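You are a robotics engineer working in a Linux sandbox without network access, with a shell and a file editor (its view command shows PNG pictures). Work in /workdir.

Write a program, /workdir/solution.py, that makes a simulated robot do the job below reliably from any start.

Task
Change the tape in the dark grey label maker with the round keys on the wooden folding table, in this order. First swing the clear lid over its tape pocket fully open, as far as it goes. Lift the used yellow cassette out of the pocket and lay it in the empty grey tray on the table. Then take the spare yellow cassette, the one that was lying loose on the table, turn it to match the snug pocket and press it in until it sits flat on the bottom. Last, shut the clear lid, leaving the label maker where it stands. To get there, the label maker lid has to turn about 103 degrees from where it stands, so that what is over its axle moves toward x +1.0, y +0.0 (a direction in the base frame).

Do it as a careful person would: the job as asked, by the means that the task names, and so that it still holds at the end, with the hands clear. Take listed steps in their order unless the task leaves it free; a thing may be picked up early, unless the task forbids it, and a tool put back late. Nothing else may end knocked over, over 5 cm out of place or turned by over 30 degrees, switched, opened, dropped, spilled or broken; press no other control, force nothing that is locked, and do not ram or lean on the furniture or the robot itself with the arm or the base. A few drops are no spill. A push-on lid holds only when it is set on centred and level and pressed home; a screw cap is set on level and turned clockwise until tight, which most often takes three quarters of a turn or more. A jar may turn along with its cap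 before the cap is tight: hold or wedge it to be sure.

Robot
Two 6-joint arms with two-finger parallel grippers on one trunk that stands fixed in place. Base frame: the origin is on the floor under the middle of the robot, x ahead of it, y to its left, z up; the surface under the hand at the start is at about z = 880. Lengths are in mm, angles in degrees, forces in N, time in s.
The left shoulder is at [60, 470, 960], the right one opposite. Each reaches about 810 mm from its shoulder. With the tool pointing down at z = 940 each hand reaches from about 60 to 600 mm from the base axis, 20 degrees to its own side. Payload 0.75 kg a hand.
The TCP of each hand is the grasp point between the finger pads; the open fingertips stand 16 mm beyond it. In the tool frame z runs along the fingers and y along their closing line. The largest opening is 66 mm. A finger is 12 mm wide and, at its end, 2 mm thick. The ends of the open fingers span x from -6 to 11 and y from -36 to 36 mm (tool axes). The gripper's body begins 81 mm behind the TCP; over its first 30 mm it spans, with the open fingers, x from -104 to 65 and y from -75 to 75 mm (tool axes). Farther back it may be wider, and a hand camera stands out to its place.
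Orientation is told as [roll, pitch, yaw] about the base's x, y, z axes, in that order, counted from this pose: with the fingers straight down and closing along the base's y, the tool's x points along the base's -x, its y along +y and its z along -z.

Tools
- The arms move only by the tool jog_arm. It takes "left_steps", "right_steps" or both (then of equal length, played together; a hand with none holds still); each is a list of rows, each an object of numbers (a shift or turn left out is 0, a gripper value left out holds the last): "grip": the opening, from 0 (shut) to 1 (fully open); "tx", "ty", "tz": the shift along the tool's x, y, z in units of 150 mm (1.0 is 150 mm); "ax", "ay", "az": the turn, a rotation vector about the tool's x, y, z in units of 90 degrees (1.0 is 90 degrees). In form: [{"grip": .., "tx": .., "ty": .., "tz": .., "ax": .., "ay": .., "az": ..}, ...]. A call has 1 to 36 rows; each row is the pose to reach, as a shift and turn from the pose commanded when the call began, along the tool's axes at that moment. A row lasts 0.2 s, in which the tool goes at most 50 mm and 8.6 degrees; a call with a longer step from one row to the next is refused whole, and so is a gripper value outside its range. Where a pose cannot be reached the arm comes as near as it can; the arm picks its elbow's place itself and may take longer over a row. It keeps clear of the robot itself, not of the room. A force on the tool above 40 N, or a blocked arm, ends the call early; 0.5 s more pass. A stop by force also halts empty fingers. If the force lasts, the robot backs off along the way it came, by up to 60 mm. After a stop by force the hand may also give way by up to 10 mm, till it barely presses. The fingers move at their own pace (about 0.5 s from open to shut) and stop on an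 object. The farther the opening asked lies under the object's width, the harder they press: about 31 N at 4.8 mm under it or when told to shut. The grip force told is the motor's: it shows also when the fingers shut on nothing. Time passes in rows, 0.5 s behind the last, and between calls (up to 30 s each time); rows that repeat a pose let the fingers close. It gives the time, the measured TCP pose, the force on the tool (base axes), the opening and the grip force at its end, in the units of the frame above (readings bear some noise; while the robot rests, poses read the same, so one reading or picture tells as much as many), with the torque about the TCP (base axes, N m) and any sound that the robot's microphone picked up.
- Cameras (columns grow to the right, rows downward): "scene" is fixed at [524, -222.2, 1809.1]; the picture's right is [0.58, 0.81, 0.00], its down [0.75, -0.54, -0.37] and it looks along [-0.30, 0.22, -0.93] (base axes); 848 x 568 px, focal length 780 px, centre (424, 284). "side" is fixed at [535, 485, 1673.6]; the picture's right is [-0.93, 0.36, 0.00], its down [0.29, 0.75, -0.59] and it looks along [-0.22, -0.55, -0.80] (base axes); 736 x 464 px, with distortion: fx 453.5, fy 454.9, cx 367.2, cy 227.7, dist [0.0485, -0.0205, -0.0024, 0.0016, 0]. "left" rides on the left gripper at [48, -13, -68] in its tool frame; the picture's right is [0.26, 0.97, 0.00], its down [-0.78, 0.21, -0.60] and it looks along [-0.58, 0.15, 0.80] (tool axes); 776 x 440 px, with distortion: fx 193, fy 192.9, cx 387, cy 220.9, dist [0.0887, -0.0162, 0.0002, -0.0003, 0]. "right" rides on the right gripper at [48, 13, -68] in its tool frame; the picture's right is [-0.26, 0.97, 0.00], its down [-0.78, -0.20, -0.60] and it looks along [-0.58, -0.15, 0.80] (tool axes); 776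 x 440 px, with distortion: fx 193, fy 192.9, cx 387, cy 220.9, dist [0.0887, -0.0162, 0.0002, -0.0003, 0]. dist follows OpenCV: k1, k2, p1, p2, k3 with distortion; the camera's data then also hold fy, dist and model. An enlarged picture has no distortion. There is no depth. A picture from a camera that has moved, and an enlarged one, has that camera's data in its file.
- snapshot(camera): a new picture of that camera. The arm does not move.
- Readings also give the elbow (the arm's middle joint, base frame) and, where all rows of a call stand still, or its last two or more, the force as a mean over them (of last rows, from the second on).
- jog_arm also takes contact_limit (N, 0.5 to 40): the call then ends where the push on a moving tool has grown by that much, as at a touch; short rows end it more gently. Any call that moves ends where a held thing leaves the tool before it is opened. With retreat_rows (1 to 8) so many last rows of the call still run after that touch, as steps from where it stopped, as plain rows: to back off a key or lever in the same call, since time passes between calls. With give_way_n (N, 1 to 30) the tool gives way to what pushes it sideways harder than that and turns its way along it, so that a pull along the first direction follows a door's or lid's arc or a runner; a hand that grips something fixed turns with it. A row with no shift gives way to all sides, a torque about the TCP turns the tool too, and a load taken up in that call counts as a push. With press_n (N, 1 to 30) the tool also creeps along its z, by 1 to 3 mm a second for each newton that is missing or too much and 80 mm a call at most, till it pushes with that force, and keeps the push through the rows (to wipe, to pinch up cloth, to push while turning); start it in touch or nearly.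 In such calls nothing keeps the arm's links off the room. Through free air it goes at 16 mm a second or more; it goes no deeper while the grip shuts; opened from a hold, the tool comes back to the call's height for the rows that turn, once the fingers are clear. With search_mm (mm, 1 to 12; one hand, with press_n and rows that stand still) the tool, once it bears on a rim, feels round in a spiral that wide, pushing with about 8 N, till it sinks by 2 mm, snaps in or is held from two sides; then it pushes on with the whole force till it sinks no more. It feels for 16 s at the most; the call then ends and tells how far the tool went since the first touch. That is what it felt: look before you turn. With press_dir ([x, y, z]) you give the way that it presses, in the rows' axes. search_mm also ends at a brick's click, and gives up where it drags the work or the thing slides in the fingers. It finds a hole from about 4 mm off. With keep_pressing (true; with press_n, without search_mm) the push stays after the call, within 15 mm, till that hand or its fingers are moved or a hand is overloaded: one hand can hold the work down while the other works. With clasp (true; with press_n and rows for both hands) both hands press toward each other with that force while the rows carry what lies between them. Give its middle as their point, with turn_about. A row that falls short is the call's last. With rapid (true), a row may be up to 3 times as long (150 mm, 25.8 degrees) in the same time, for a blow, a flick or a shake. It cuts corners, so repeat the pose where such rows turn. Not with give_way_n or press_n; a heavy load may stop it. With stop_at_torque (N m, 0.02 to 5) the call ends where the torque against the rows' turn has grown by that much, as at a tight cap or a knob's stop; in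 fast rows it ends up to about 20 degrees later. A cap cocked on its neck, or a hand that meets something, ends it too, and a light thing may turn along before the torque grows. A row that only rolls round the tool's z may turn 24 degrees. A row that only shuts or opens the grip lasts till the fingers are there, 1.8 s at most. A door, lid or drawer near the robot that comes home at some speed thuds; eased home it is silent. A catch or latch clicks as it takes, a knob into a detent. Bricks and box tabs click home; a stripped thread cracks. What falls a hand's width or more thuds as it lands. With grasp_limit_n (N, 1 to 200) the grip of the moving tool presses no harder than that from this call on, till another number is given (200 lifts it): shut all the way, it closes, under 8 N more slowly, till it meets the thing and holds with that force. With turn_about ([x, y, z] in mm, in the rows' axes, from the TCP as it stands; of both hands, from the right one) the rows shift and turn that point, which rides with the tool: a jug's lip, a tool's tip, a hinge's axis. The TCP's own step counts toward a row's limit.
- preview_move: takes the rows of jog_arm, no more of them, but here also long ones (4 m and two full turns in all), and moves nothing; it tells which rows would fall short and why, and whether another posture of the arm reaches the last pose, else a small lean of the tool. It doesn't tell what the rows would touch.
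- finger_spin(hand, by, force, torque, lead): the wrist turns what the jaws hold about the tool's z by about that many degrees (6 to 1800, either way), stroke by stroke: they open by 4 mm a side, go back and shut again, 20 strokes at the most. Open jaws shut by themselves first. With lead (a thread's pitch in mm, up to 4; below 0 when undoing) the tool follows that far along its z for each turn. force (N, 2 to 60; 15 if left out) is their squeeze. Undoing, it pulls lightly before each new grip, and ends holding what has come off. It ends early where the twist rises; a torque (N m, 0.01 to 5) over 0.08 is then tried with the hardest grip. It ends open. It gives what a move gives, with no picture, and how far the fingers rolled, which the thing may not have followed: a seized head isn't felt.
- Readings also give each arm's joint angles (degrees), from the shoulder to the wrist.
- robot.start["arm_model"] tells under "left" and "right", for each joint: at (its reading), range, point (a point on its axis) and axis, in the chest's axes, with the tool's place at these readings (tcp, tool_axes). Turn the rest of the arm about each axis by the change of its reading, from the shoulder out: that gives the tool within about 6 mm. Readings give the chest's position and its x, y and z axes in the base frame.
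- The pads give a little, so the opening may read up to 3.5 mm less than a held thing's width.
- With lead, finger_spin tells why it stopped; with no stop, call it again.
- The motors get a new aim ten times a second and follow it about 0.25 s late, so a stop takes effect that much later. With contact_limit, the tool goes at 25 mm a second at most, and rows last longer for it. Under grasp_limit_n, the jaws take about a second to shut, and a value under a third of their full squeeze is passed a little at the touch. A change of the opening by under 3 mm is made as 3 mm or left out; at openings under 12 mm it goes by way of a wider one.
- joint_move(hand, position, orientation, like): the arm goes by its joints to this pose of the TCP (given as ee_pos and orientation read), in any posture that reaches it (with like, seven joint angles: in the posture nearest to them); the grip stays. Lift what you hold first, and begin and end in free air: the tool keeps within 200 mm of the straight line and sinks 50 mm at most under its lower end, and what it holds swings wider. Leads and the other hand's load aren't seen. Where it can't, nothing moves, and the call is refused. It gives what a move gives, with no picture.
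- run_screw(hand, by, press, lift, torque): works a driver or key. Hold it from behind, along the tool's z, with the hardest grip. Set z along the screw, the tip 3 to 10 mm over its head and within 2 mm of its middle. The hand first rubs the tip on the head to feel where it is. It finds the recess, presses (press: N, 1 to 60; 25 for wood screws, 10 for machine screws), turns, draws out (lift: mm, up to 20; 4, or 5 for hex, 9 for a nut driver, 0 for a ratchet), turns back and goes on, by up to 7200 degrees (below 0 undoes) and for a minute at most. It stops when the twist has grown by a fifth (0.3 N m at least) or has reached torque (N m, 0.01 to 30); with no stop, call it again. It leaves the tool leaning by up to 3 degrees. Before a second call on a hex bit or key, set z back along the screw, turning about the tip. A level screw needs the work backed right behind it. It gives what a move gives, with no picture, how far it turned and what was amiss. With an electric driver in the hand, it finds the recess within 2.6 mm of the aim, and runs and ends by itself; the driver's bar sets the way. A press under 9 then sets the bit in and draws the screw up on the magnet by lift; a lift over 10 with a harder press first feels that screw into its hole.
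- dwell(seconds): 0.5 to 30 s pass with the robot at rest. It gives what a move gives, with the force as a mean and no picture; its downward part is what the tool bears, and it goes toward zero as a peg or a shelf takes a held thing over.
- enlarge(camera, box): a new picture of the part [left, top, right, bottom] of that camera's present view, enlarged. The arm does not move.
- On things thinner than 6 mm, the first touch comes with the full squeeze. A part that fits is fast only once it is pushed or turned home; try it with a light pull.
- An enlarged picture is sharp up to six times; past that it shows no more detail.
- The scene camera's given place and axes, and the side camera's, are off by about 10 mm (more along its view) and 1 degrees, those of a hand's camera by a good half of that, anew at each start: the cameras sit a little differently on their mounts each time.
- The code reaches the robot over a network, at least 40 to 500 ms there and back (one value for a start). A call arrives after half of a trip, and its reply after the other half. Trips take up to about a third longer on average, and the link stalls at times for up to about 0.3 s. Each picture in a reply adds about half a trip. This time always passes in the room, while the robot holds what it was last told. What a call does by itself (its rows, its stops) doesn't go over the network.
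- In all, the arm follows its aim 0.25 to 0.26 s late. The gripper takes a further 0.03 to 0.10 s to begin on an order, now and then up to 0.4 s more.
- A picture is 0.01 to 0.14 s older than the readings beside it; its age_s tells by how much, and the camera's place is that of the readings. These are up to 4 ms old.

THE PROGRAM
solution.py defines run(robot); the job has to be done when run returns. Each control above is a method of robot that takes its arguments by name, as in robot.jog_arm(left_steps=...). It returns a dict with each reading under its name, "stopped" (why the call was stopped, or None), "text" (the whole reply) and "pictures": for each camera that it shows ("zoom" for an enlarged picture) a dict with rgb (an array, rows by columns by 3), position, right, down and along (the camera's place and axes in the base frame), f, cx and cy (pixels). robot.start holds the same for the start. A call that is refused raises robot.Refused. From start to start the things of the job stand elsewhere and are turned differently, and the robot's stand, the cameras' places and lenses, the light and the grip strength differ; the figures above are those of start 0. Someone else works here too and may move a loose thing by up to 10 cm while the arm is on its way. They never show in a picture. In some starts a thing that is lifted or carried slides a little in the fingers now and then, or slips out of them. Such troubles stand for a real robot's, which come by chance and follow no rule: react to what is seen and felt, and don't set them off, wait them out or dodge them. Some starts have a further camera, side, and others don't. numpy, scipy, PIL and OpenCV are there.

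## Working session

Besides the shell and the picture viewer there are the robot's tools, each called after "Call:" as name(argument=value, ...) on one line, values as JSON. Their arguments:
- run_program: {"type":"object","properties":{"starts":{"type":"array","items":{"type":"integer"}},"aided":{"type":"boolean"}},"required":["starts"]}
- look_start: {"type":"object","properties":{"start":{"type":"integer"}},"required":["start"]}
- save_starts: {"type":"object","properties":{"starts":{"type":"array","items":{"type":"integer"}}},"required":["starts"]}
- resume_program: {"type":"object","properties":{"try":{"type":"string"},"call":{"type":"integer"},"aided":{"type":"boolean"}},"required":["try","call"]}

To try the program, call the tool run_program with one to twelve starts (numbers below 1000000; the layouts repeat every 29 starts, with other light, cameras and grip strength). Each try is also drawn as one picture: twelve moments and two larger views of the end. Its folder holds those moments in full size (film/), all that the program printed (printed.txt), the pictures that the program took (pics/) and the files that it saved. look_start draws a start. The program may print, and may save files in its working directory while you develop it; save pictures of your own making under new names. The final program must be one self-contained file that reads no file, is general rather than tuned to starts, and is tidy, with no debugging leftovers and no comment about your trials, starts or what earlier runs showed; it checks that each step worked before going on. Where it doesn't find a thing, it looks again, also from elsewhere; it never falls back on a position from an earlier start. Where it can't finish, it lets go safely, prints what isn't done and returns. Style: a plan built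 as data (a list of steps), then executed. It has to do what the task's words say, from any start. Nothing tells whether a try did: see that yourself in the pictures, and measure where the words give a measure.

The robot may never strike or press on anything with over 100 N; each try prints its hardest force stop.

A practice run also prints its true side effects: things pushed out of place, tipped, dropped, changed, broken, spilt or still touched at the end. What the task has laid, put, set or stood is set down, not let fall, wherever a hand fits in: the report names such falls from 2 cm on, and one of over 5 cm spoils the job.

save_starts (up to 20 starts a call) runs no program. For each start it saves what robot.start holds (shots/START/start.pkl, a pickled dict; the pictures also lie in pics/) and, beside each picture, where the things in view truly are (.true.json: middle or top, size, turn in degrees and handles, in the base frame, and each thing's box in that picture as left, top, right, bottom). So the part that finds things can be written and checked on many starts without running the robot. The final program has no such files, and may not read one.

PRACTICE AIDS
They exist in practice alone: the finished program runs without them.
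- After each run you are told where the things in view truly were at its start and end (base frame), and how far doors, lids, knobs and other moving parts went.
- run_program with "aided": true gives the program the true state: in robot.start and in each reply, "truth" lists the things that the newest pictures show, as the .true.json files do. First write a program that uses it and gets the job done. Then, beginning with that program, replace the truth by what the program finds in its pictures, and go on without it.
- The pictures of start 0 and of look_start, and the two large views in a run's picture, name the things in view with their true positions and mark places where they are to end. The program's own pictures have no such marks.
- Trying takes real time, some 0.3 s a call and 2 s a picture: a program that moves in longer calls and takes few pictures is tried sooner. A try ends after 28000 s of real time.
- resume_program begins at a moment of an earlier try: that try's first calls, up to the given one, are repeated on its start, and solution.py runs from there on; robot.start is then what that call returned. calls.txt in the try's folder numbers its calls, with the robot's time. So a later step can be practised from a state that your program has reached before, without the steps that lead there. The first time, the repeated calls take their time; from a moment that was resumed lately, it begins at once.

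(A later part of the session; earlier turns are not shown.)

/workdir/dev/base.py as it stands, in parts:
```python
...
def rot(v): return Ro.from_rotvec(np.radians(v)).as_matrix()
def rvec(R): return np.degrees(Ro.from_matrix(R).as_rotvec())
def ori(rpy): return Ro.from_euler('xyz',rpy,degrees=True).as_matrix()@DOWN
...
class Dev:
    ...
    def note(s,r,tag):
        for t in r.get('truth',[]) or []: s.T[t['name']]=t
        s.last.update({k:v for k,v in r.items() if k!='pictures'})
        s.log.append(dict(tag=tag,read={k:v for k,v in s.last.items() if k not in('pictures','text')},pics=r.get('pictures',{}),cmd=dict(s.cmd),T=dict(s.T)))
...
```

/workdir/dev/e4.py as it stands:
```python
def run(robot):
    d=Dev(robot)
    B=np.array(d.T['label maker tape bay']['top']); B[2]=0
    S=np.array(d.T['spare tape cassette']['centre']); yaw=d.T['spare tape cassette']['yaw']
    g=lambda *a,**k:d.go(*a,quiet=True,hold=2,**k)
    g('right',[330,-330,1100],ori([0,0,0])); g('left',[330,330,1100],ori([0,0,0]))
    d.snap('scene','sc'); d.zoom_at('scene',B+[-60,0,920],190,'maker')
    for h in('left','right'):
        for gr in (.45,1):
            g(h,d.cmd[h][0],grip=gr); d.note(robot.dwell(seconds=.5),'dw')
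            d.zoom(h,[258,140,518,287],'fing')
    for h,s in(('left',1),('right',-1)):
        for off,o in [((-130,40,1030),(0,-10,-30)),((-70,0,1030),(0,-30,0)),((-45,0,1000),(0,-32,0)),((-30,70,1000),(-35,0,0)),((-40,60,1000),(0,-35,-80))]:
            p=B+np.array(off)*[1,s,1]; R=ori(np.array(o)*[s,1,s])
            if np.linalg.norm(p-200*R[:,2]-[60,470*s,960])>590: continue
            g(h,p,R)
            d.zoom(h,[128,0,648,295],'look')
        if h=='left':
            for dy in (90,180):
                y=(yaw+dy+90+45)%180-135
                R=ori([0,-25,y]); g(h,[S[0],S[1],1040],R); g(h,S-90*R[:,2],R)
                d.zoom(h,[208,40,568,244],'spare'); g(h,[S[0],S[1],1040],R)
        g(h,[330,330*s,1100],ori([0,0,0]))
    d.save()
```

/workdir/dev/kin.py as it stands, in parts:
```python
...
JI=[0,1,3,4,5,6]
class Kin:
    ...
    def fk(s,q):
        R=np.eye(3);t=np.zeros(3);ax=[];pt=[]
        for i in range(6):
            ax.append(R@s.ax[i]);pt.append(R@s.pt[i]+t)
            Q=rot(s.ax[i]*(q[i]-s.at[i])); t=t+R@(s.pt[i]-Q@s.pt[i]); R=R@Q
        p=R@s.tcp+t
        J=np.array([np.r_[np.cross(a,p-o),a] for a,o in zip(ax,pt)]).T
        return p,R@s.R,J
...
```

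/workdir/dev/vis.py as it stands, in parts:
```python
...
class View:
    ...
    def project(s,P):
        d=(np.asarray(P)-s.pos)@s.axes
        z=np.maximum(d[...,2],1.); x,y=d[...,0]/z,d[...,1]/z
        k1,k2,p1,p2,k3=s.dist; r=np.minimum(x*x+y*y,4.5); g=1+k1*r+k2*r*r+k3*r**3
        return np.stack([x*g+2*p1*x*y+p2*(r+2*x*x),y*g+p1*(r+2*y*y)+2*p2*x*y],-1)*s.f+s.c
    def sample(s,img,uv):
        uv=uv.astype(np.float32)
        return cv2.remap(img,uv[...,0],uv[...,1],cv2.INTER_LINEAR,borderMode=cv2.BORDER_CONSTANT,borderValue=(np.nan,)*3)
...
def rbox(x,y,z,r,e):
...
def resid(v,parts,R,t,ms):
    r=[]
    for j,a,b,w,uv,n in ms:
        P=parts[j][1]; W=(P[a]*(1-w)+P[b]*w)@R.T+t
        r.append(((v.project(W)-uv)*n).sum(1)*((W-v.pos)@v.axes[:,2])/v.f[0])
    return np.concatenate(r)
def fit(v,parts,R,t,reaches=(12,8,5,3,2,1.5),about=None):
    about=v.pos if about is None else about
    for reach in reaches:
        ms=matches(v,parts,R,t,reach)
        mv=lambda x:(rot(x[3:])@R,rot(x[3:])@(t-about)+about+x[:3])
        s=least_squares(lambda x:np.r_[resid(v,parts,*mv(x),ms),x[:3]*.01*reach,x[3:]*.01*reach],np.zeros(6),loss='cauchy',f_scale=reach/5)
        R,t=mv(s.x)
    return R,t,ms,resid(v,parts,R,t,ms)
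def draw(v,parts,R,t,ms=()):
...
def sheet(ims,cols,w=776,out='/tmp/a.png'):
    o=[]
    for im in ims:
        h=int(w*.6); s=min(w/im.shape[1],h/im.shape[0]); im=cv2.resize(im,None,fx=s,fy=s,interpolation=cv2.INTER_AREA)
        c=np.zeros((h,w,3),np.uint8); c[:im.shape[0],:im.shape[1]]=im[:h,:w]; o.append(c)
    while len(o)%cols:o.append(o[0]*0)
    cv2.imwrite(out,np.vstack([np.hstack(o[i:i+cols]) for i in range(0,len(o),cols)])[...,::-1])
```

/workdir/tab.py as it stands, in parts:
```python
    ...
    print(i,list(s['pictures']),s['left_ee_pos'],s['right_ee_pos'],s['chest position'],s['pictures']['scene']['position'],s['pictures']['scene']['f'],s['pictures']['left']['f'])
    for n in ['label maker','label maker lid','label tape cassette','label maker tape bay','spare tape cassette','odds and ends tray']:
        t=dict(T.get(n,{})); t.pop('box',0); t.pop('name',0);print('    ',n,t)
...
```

View /tmp/a.png

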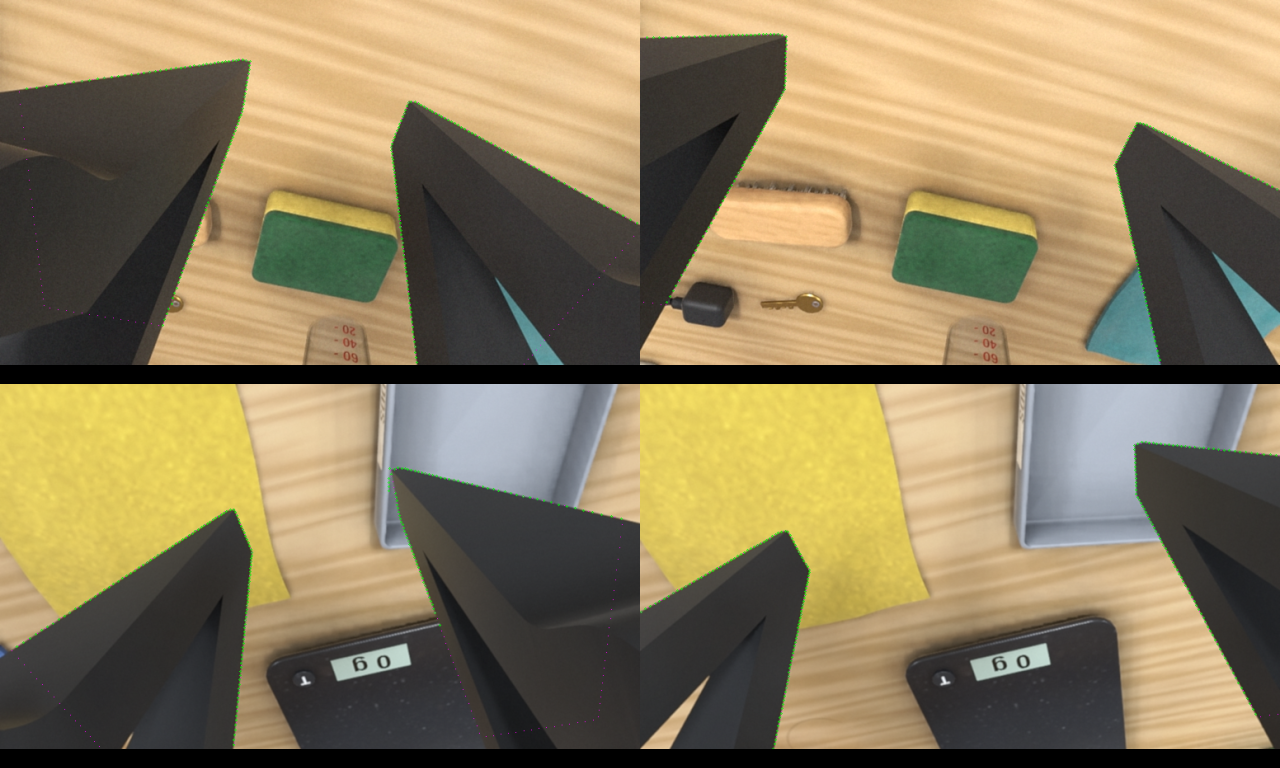

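```bash
cd /workdir/dev
cat > m5.py <<'E'
from vis import *
from kin import Kin,JI
import glob
eye=pickle.load(open('eye.pkl','rb'))
def corrected(pic,read,h,key):
    v=View(pic); p=np.array(read[h+'_ee_pos']); R=ori(read[h+'_orientation']); Re,te=eye[(key,h)]
    v.pos=p+R@Re.T@(R.T@(v.pos-p)-te); v.axes=R@Re.T@R.T@v.axes
    return v,p,R
def cass(m): return [('yellow',rbox((-m['l'],m['l']),(-m['w'],m['w']),(0,m['h']),m['r'],m['e']))]
C=dict(l=30,w=22,h=18,r=4,e=3); ims=[]; F=[]
for f in sorted(glob.glob('../runs/006_*/log.pkl')):
    for l in pickle.load(open(f,'rb')):
        if l['tag'].startswith('spare'):
            v,p,R0=corrected(l['pics']['zoom'],l['read'],'left',f[12:-8]); T=l['T']['spare tape cassette']
            Rt=rot([0,0,T['yaw']]); S=np.array(T['centre'])-[0,0,9]
            R,t,ms,r=fit(v,cass(C),Rt,S,reaches=(20,16,12,8,5,3,2,1.5),about=S); F.append([v,R,t,Rt,S,p,f])
keys=['r','e']
for it in range(5):
    H=0;g=0; P0=cass(C); PD=[cass({**C,k:C[k]+.05}) for k in keys]
    for e in F:
        v=e[0]; R,t,ms,r=fit(v,P0,e[1],e[2],reaches=(2,1.5),about=e[2]); e[1],e[2]=R,t
        Jm=np.array([(resid(v,P,R,t,ms)-r)/.05 for P in PD]).T
        Jp=np.array([(resid(v,P0,rot(x[3:])@R,t+x[:3],ms)-r)/.01 for x in np.eye(6)*.01]).T
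        w=1/np.sqrt(1+(r/.3)**2); Jm*=w[:,None]; Jp*=w[:,None]
        Jm-=Jp@np.linalg.lstsq(Jp,Jm,rcond=None)[0]; H=H+Jm.T@Jm; g=g+Jm.T@(r*w)
    C.update({k:round(float(C[k]-d),2) for k,d in zip(keys,np.linalg.solve(H,g))})
print(C)
for v,R,t,Rt,S,p,f in F:
    R,t,ms,r=fit(v,cass(C),R,t,reaches=(2,1.5),about=t); D=Rt@R.T
    print(f[12:-8],'dR',rvec(D),'dp',D@(p-t)+S-p,len(r),np.round(np.median(abs(r)),2)); ims.append(draw(v,cass(C),R,t,ms))
sheet(ims[:6],3,520)
# joint offset model
looks=pickle.load(open('looks.pkl','rb'))
for key in sorted({k for k,_ in eye}):
  st=pickle.load(open(f'../runs/006_{key}/log.pkl','rb'))[0]['read']
  for h in('left','right'):
    K=Kin(st,h); A_=[];b=[]
    for f,hh,read,R,t,B,n,pic in looks:
        if f=='006_'+key and hh==h and n>250:
            v0=View(pic); v,p,R0=corrected(pic,read,h,key)
            Q=v.axes@v0.axes.T; R,t=Q@R,Q@(t-v0.pos)+v.pos
            dp=R.T@(p-t)+B-p; q=np.array(read[h+'_joint angles'])[JI]
            print(key[5:],h[0],'dR',rvec(R.T),'dp',dp,'dq',np.degrees(np.linalg.solve(K.fk(q)[2],np.r_[dp,np.radians(rvec(R.T))])),'q',q.round()) if key in('start7','start13','start9') else 0
E
time python3 m5.py
```

```text
{'l': 30, 'w': 22, 'h': 18, 'r': 3.97, 'e': 3.79}
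start1 dR [-2.2 -0.9 -0.6] dp [-1.7 -0.6  2.8] 92 0.05
start1 dR [-1.4  1.7 -1. ] dp [-4.8 -3.8 -1.1] 86 0.09
start10 dR [ 0.5  0.3 -0.7] dp [-0.8  1.9 -2. ] 94 0.04
start10 dR [-1.2  0.4 -1.2] dp [0.1 0.8 1.5] 80 0.05
start13 dR [-2.3  0.9  2.4] dp [0.5 1.2 2.9] 87 0.06
start13 dR [-1.   1.5  2.8] dp [-2.3  0.   0.1] 83 0.07
start16 dR [-2.6  2.1  0.8] dp [ 3.6  3.7 -2.6] 97 0.08
start16 dR [-0.8 -0.1  0.7] dp [-3.1 -3.1  2.4] 93 0.04
start7 dR [-0.3 -1.  -1.3] dp [-3.3 -3.4  0.9] 75 0.06
start7 dR [-1.  -1.6 -0.5] dp [-0.   0.8  1. ] 91 0.07
start9 dR [-3.3  0.9  1.7] dp [-3.8  0.7  2.2] 96 0.04
start9 dR [-4.   0.4  2. ] dp [ 1.7 -1.2  6.5] 87 0.05
13 l dR [-1.4  1.6  1.7] dp [-2.8  0.7 -0.6] dq [-0.5 -0.5  0.8  1.9 -0.4  1.2] q [56. 14. 77. -5. 80. 27.]
13 l dR [-1.3  1.6  1.8] dp [-1.7  1.7 -2.6] dq [-0.5 -0.2  0.2  1.7  0.2  1.4] q [ 61.  24.  67. -27.  75.  65.]
13 l dR [-1.4  1.6  2. ] dp [-0.9  2.  -2.7] dq [-0.5 -0.1  0.   1.8  0.3  1.4] q [ 59.  27.  68. -29.  70.  66.]
13 l dR [-2.   1.5  1.5] dp [ 1.5 -0.1  3.5] dq [-0.8 -0.1  0.3  2.6  0.   0.1] q [33. 18. 85. 33. 62. 21.]
13 l dR [-1.7  1.6  1.7] dp [1.1 0.1 3.2] dq [-0.7 -0.1  0.1  2.1  0.1  0.6] q [ 36.  16.  90.  30.  53. -57.]
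13 r dR [-0.5 -2.5 -3. ] dp [ 1.   3.2 -1.6] dq [ 1.2  0.4 -0.2 -3.  -0.6  3.7] q [63. 36. 42. -6. 93. 32.]
13 r dR [-1.9 -0.5 -1.8] dp [-1.6  3.9 -5.9] dq [ 1.3  0.4 -0.2 -2.9 -0.9  3.6] q [42. 32. 65. 29. 64. 34.]
13 r dR [-1.5 -0.5 -1.7] dp [-1.4  4.2 -4.6] dq [ 1.3  0.5 -0.5 -3.2 -0.6  3.8] q [ 45.  28.  70.  23.  55. -43.]
7 l dR [-1.2 -0.8 -1.2] dp [-3.8 -3.1 -0.7] dq [ 0.5 -1.1  2.   0.  -2.4 -0.5] q [60. 23. 63. -5. 85. 30.]
7 l dR [-0.3 -0.5 -1.4] dp [-4.2 -3.3  0. ] dq [ 0.5 -0.8  1.6 -0.1 -1.5 -0.2] q [ 64.  35.  48. -26.  83.  64.]
7 l dR [-0.4 -0.5 -1.4] dp [-4.  -3.   0.2] dq [ 0.5 -1.   1.8 -0.1 -1.7 -0.2] q [ 62.  37.  51. -28.  77.  65.]
7 l dR [-1.1 -1.7 -0.4] dp [-1.  -1.6  0.6] dq [ 0.2 -1.   1.8  0.7 -2.4 -1.9] q [38. 25. 76. 31. 61. 27.]
7 l dR [-0.9 -1.4 -0.5] dp [-1.  -2.6  1.9] dq [ 0.3 -0.6  1.   0.5 -1.8 -1.3] q [ 41.  21.  81.  27.  54. -50.]
7 r dR [-2.7 -3.8 -2. ] dp [ 4.1  2.8 -2.6] dq [ 1.8  1.4 -1.6 -5.2  0.8  3.5] q [60. 23. 64. -5. 84. 30.]
7 r dR [-1.3 -4.3 -2.1] dp [2.1 4.7 3. ] dq [ 1.7  1.8 -2.2 -5.3  1.2  3.1] q [ 64.  35.  48. -27.  83.  64.]
7 r dR [-1.6 -4.2 -1.9] dp [2.2 5.5 3.3] dq [ 1.7  2.1 -2.8 -5.3  1.7  2.9] q [ 62.  37.  50. -28.  78.  64.]
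7 r dR [-4.1 -1.  -0. ] dp [ -2.6   3.5 -10.7] dq [ 1.9  1.1 -1.3 -5.2  0.3  3.6] q [38. 25. 76. 31. 61. 27.]
7 r dR [-3.9 -1.1  0.1] dp [-2.6  4.7 -9.2] dq [ 2.   1.3 -1.6 -5.7  0.6  4.1] q [ 41.  22.  81.  27.  54. -50.]
9 l dR [-3.   1.7  0. ] dp [-4.3 -1.6 -0.8] dq [-0.6 -2.6  4.8  3.  -4.   0.4] q [62. 36. 41. -5. 94. 32.]
9 l dR [-3.4  0.8  2.1] dp [2.2 1.  6.9] dq [-1.  -1.6  2.8  3.5 -2.9 -0.8] q [42. 31. 65. 29. 63. 34.]
9 l dR [-3.4  1.   2. ] dp [1.5 0.6 7.1] dq [-0.9 -1.5  2.3  3.5 -2.6 -0.5] q [ 45.  28.  70.  24.  56. -43.]
9 r dR [-0.3 -1.6  1.5] dp [ 0.8  1.7 -2. ] dq [ 0.6 -0.1  0.7 -1.4 -1.3 -0.8] q [56. 14. 77. -5. 80. 27.]
9 r dR [-1.  -1.6  1.7] dp [0.4 2.9 0.6] dq [ 0.6  0.2  0.2 -1.7 -0.6 -0.8] q [ 61.  24.  67. -27.  75.  65.]
9 r dR [-1.1 -1.6  1.7] dp [0.3 3.1 0.8] dq [ 0.6  0.2  0.1 -1.7 -0.5 -0.7] q [ 60.  26.  68. -29.  70.  66.]
9 r dR [-0.7 -1.7  1. ] dp [-0.1  0.9 -2.4] dq [ 0.5 -0.2  0.4 -1.2 -1.1 -0.9] q [33. 18. 85. 33. 61. 21.]
9 r dR [-0.7 -1.7  1.1] dp [-0.2  2.  -1.4] dq [ 0.7 -0.   0.1 -1.3 -0.9 -0.7] q [ 36.  15.  90.  30.  53. -58.]
real	0m1.987s
user	0m1.918s
sys	0m0.221s
```

View /tmp/a.png

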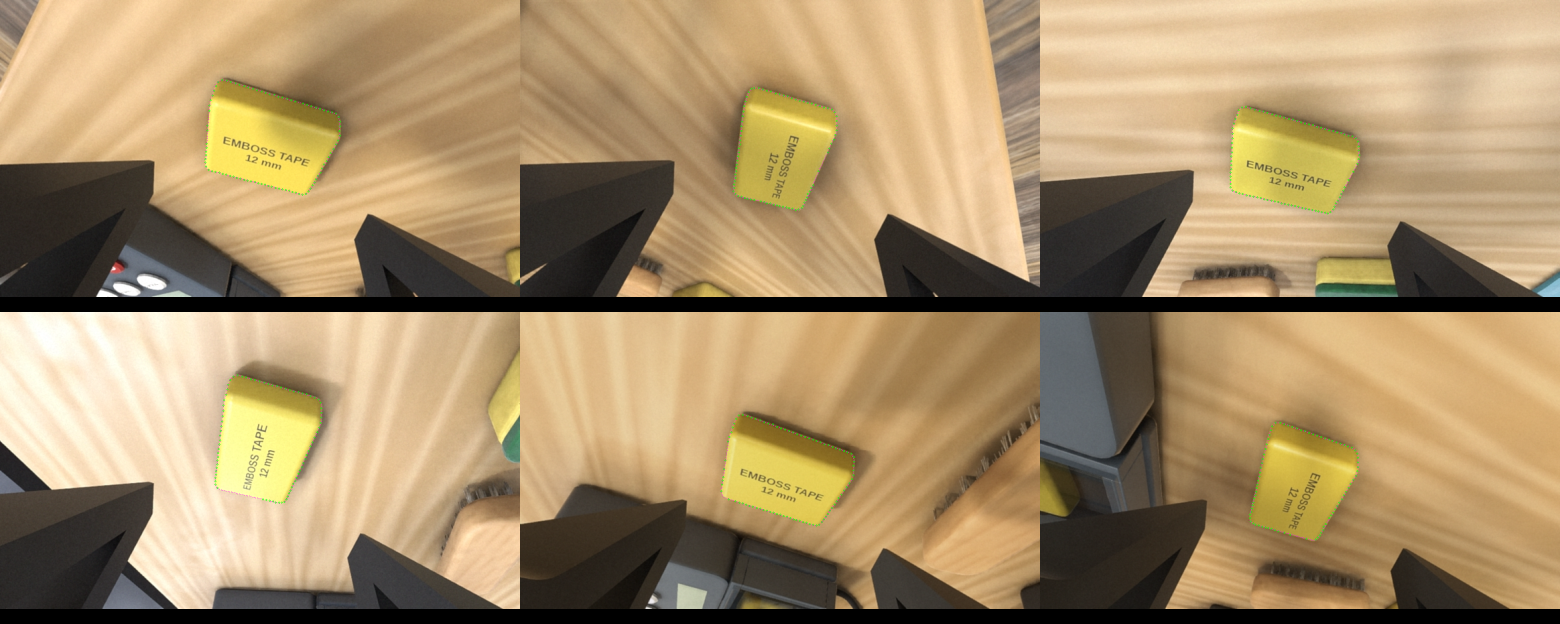

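```bash
cd /workdir/dev
cat > c1.py <<'E'
from vis import *
import json,glob
S={}
for i in range(20):
    s=pickle.load(open(f'../shots/{i}/start.pkl','rb')); T={}
    for f in glob.glob(f'../shots/{i}/pics/*.true.json'):
        for t in json.load(open(f))['things']: T[t['name']]=t
    B=np.array(T['label maker tape bay']['top'])-[0,0,16]
    for cam in s['pictures']:
        v=View(s['pictures'][cam])
        def col(p,r=12):
            g=np.array([[a,b,0] for a in np.linspace(-r,r,7) for b in np.linspace(-r,r,7)])
            c=v.sample(v.img,v.project(np.array(p)+g)[None])[0]; return np.median(c,0)
        for n,p,r in [('spare',np.array(T['spare tape cassette']['centre'])+[0,0,9],12),('tray',np.array(T['odds and ends tray']['centre'])-[0,0,10],30),('wood',B+[0,-130,0],20),('wood2',B+[-120,130,0],20),('body',B+[-140,0,40],8),('disp',B+[-65,0,40],3),('used',B+[5,0,34],6)]:
            c=col(p,r)
            if np.isfinite(c).all() and c.mean()>75: S.setdefault((n,cam if cam in('scene','side') else 'hand'),[]).append([c.mean(),100*(c[0]-c[1])/c.sum(),100*(c[1]-c[2])/c.sum()])
for k in sorted(S):
    a=np.array(S[k]); print(k,len(a),*[np.percentile(a[:,j],[0,10,50,90,100]) for j in range(3)])
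L=pickle.load(open('../runs/006_start7/log.pkl','rb')); v=View(L[3]['pics']['scene'])
X,Y=np.meshgrid(np.arange(150,800,1.),np.arange(-650,650,1.),indexing='ij')
im=np.nan_to_num(v.sample(v.img,v.project(np.stack([X,Y,X*0+880],-1)))).astype(np.uint8)
for x in range(200,800,50): cv2.line(im,(0,x-150),(20,x-150),(255,0,0)); cv2.putText(im,str(x),(22,x-146),0,.4,(255,0,0))
cv2.line(im,(0,80),(1300,80),(255,0,0))
cv2.imwrite('/tmp/a.png',im[...,::-1])
E
python3 c1.py
```

```text
('body', 'hand') 35 [ 78.1  85.4 102.  122.4 138.6] [-5.2 -4.3 -2.9 -0.6 11.1] [-6.9 -5.1 -2.8 -0.6  9.9]
('body', 'scene') 18 [104.  106.2 129.7 144.8 172.7] [-3.7 -3.4 -2.4 -0.8  2.1] [-4.8 -4.2 -2.5  0.2  3.3]
('body', 'side') 18 [ 91.3  92.5 112.7 128.5 140.2] [-4.6 -3.1 -2.3 -0.7  0.4] [-4.9 -3.6 -2.1  0.2  1.1]
('disp', 'hand') 12 [ 84.6  90.4 169.7 210.  219.4] [-5.  -3.5 -3.1 -1.4 -1.3] [-4.3 -3.3  2.7  3.8  3.9]
('disp', 'scene') 19 [ 90.3 110.7 178.2 208.2 224.6] [-4.  -3.8 -2.7 -1.6  0.4] [-4.2 -2.7  1.8  3.4  4. ]
('disp', 'side') 20 [ 85.4 119.9 182.7 213.9 218.5] [-5.  -3.6 -2.6 -0.7  0.3] [-4.5 -2.2  3.   4.   5.1]
('spare', 'hand') 33 [105.9 128.9 156.4 178.6 200.6] [1.4 2.6 5.5 7.4 8.6] [ 7.4 12.6 21.6 23.4 24. ]
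('spare', 'scene') 20 [136.1 154.4 172.6 186.2 194.9] [ 2.   3.   4.   5.5 10.6] [12.8 18.2 21.1 21.8 22. ]
('spare', 'side') 20 [147.4 156.  173.  199.  224.3] [0.9 1.9 4.  6.2 7.2] [ 8.7  9.9 18.9 21.4 22. ]
('tray', 'hand') 26 [ 91.4 114.9 152.5 184.4 189.5] [-1.7 -1.3 -0.3  1.4  2.8] [-3.7 -1.4 -0.5  1.2  2.3]
('tray', 'scene') 18 [131.2 149.9 171.2 198.8 204.7] [-1.5 -1.4 -0.3  0.5  2.4] [-2.  -1.8 -0.4  1.2  1.8]
('tray', 'side') 20 [ 98.5 137.5 162.2 196.5 201.6] [-2.6 -1.2 -0.3  1.7  2.8] [-2.5 -1.7  0.1  1.   3. ]
('used', 'hand') 9 [ 81.   84.  118.  125.4 131.3] [-1.7 -1.   2.3  3.8  3.9] [ 4.3  5.4  9.8 15.2 16.7]
('used', 'scene') 18 [ 91.7 102.3 118.3 131.1 141.5] [2.  2.3 3.5 4.4 5.1] [16.1 17.1 19.3 20.9 22.8]
('used', 'side') 19 [ 93.3 100.5 123.9 141.7 151.3] [0.8 2.2 3.  5.5 7.6] [11.3 12.2 17.5 20.2 22.4]
('wood', 'hand') 26 [ 94.6 117.7 136.  163.1 178.4] [ 5.3  5.9  7.5  9.2 10.9] [ 8.2  9.3 10.3 11.8 12.3]
('wood', 'scene') 20 [127.3 132.5 153.3 168.1 174.4] [ 5.1  5.5  6.8  7.9 10.3] [ 7.1  8.2  9.9 10.8 11.3]
('wood', 'side') 20 [ 99.1 132.4 150.2 170.8 184.5] [ 3.6  4.3  6.6  9.4 10.7] [ 5.6  7.5  9.3 10.3 12. ]
('wood2', 'hand') 40 [113.  132.5 161.8 194.5 200.8] [ 3.8  5.1  7.   8.4 10.1] [ 6.2  8.3  9.8 10.9 14.8]
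('wood2', 'scene') 18 [ 76.5 137.2 175.6 188.  195.7] [1.8 4.6 5.7 7.5 7.9] [ 0.7  6.4  8.6 11.2 20.8]
('wood2', 'side') 18 [141.2 147.3 178.9 197.4 205.6] [2.7 4.9 6.  8.3 9.7] [ 5.1  7.4  8.6 12.2 17.8]
```

View /tmp/a.png

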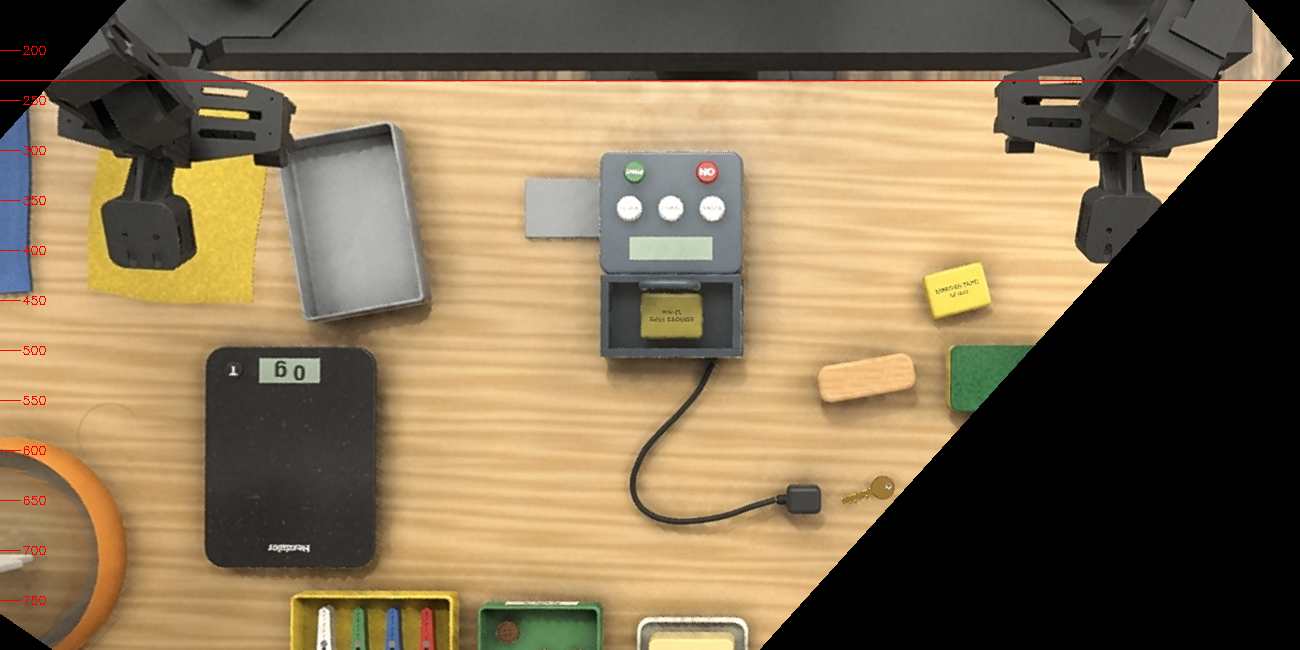

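```bash
cd /workdir; ls . dev runs; cat dev/base.py; cat dev/kin.py
```

```text
.:
dev
mont.py
pics
runs
shots
solution.py
start0
tab.py

dev:
base.py
c1.py
e1.py
e2.py
e3.py
e4.py
eye.pkl
kin.py
looks.pkl
m1.py
m2.py
m3.py
m4.py
m5.py
sheet.py
vis.py

runs:
002_start0
003_start0
004_start0
005_start1
005_start6
006_start1
006_start10
006_start13
006_start16
006_start7
006_start9
import numpy as np, pickle, cv2
from scipy.spatial.transform import Rotation as Ro
DOWN=np.diag([-1.,1,-1])
def rot(v): return Ro.from_rotvec(np.radians(v)).as_matrix()
def rvec(R): return np.degrees(Ro.from_matrix(R).as_rotvec())
def ori(rpy): return Ro.from_euler('xyz',rpy,degrees=True).as_matrix()@DOWN
def rpy(R): return Ro.from_matrix(R@DOWN).as_euler('xyz',degrees=True)
def A(*a): return np.array(a,float)
np.set_printoptions(precision=1,suppress=True,linewidth=200)
class Dev:
    def __init__(s,robot):
        s.r=robot; s.last=dict(robot.start); s.log=[]
        s.cmd={h:s.pose(h) for h in('left','right')}
        s.grip={'left':1.,'right':1.}
        s.T={}
        s.note(robot.start,'start')
    def note(s,r,tag):
        for t in r.get('truth',[]) or []: s.T[t['name']]=t
        s.last.update({k:v for k,v in r.items() if k!='pictures'})
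        s.log.append(dict(tag=tag,read={k:v for k,v in s.last.items() if k not in('pictures','text')},pics=r.get('pictures',{}),cmd=dict(s.cmd),T=dict(s.T)))
    def save(s): pickle.dump(s.log,open('log.pkl','wb'))
    def pose(s,h): return np.array(s.last[h+'_ee_pos'],float),ori(s.last[h+'_orientation'])
    def rows(s,h,path,grip=None,step=30,turn=6,hold=0):
        p0,R0=s.cmd[h]; rows=[]; pa,Ra=p0,R0
        for p,R in path:
            v=rvec(Ra.T@R); n=max(1,int(np.ceil(max(np.linalg.norm(p-pa)/step,np.linalg.norm(v)/turn))))
            for i in range(1,n+1): rows.append((pa+(p-pa)*i/n,Ra@rot(v*i/n)))
            pa,Ra=p,R
        return rows+[rows[-1]]*hold
    def go(s,h,p,R=None,tag='',**k): return s.path(h,[(np.array(p,float),s.cmd[h][1] if R is None else R)],tag=tag,**k)
    def path(s,h,path,grip=None,step=30,turn=6,hold=0,tag='',quiet=False,**k):
        rows=s.rows(h,path,step=step,turn=turn,hold=hold)
        if grip is not None: s.grip[h]=grip
        while rows:
            part,rows=rows[:36],rows[36:]
            p0,R0=s.cmd[h]; st=[]
            for p,R in part:
                t=R0.T@(p-p0)/150; a=rvec(R0.T@R)/90
                st.append(dict(grip=float(s.grip[h]),tx=t[0],ty=t[1],tz=t[2],ax=a[0],ay=a[1],az=a[2]))
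            r=s.r.jog_arm(**{h+'_steps':st},**k)
            s.cmd[h]=part[-1]
            s.note(r,tag)
            if not quiet: s.show(h,tag,r)
            if r['stopped']:
                s.cmd[h]=s.pose(h); break
        return r
    def show(s,h,tag,r):
        p,R=s.pose(h); c=s.cmd[h]
        extra={k:v for k,v in r.items() if not k.startswith(('left','right','chest')) and k not in('text','truth','pictures','clock','stopped')}
        print(f"{tag:8s}{h[0]} p{p} o{rpy(R)} e{p-c[0]} {rvec(R@c[1].T)} F{np.array(r[h+'_ft_force'])} w{r[h+'_width']} el{r[h+'_joint angles'][3]}",r['stopped'] or '',extra or '')
    def snap(s,cam,tag=''):
        r=s.r.snapshot(camera=cam); s.note(r,tag); return r['pictures'][cam]
    def zoom(s,cam,box,tag=''):
        r=s.r.enlarge(camera=cam,box=[int(b) for b in box]); s.note(r,tag+':'+cam); return r['pictures']['zoom']
    def zoom_at(s,cam,p,w,tag=''):
        c=s.r.start['pictures'][cam]; u,v=proj(c,p)[0]; H,W=c['rgb'].shape[:2]
        w=w*c['f']/np.linalg.norm(np.array(p)-c['position']); hh=w*H/W
        u=np.clip(u,w,W-w); v=np.clip(v,hh,H-hh)
        return s.zoom(cam,[u-w,v-hh,u+w,v+hh],tag)
def proj(c,P):
    d=np.atleast_2d(np.array(P,float))-c['position']
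    z=d@c['along']; x=d@c['right']/z; y=d@c['down']/z
    if 'dist' in c:
        k1,k2,p1,p2,k3=c['dist']; r=x*x+y*y; g=1+k1*r+k2*r*r+k3*r**3
        x,y=x*g+2*p1*x*y+p2*(r+2*x*x),y*g+p1*(r+2*y*y)+2*p2*x*y
    return np.c_[c['cx']+c['f']*x,c['cy']+c.get('fy',c['f'])*y]
from base import *
from scipy.optimize import least_squares
JI=[0,1,3,4,5,6]
class Kin:
    def __init__(s,start,h):
        m=start['arm_model'][h]; s.at=np.array(m['at'])[JI]; s.pt=np.array(m['point'])[JI]+A(0,0,960); s.ax=np.array(m['axis'])[JI]
        s.ax/=np.linalg.norm(s.ax,axis=1)[:,None]
        s.tcp=np.array(m['tcp'])+A(0,0,960); s.R=Ro.from_matrix(np.array(m['tool_axes']).T).as_matrix()
    def fk(s,q):
        R=np.eye(3);t=np.zeros(3);ax=[];pt=[]
        for i in range(6):
            ax.append(R@s.ax[i]);pt.append(R@s.pt[i]+t)
            Q=rot(s.ax[i]*(q[i]-s.at[i])); t=t+R@(s.pt[i]-Q@s.pt[i]); R=R@Q
        p=R@s.tcp+t
        J=np.array([np.r_[np.cross(a,p-o),a] for a,o in zip(ax,pt)]).T
        return p,R@s.R,J
    def ik(s,p,R,q):
        q=np.array(q,float)
        for i in range(30):
            a,b,J=s.fk(q); e=np.r_[p-a,np.radians(rvec(R@b.T))]
            q+=np.degrees(np.linalg.solve(J,e))
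        return q
if __name__=='__main__':
    L=pickle.load(open('../runs/004_start0/log.pkl','rb')); K=Kin(L[0]['read'],'left')
    np.set_printoptions(precision=2,formatter={'float':lambda x:f'{x:6.2f}'})
    qc0=None
    for l in L[2:]:
        r=l['read']; q=np.array(r['left_joint angles'])[JI]
        qm=K.ik(np.array(r['left_ee_pos']),ori(r['left_orientation']),q); qc=K.ik(*l['cmd']['left'],q)
        tau=K.fk(qm)[2].T@np.r_[np.array(r['left_ft_force'])/1000,r['left_moment']]
        if l['tag']!='dw': print(r['clock'],'dq',qc-(qc if qc0 is None else qc0),'e',qm-qc,'tau',tau)
        elif r['clock']<24: print(' '*51,'e',qm-qc,'tau',tau)
        qc0=qc
```

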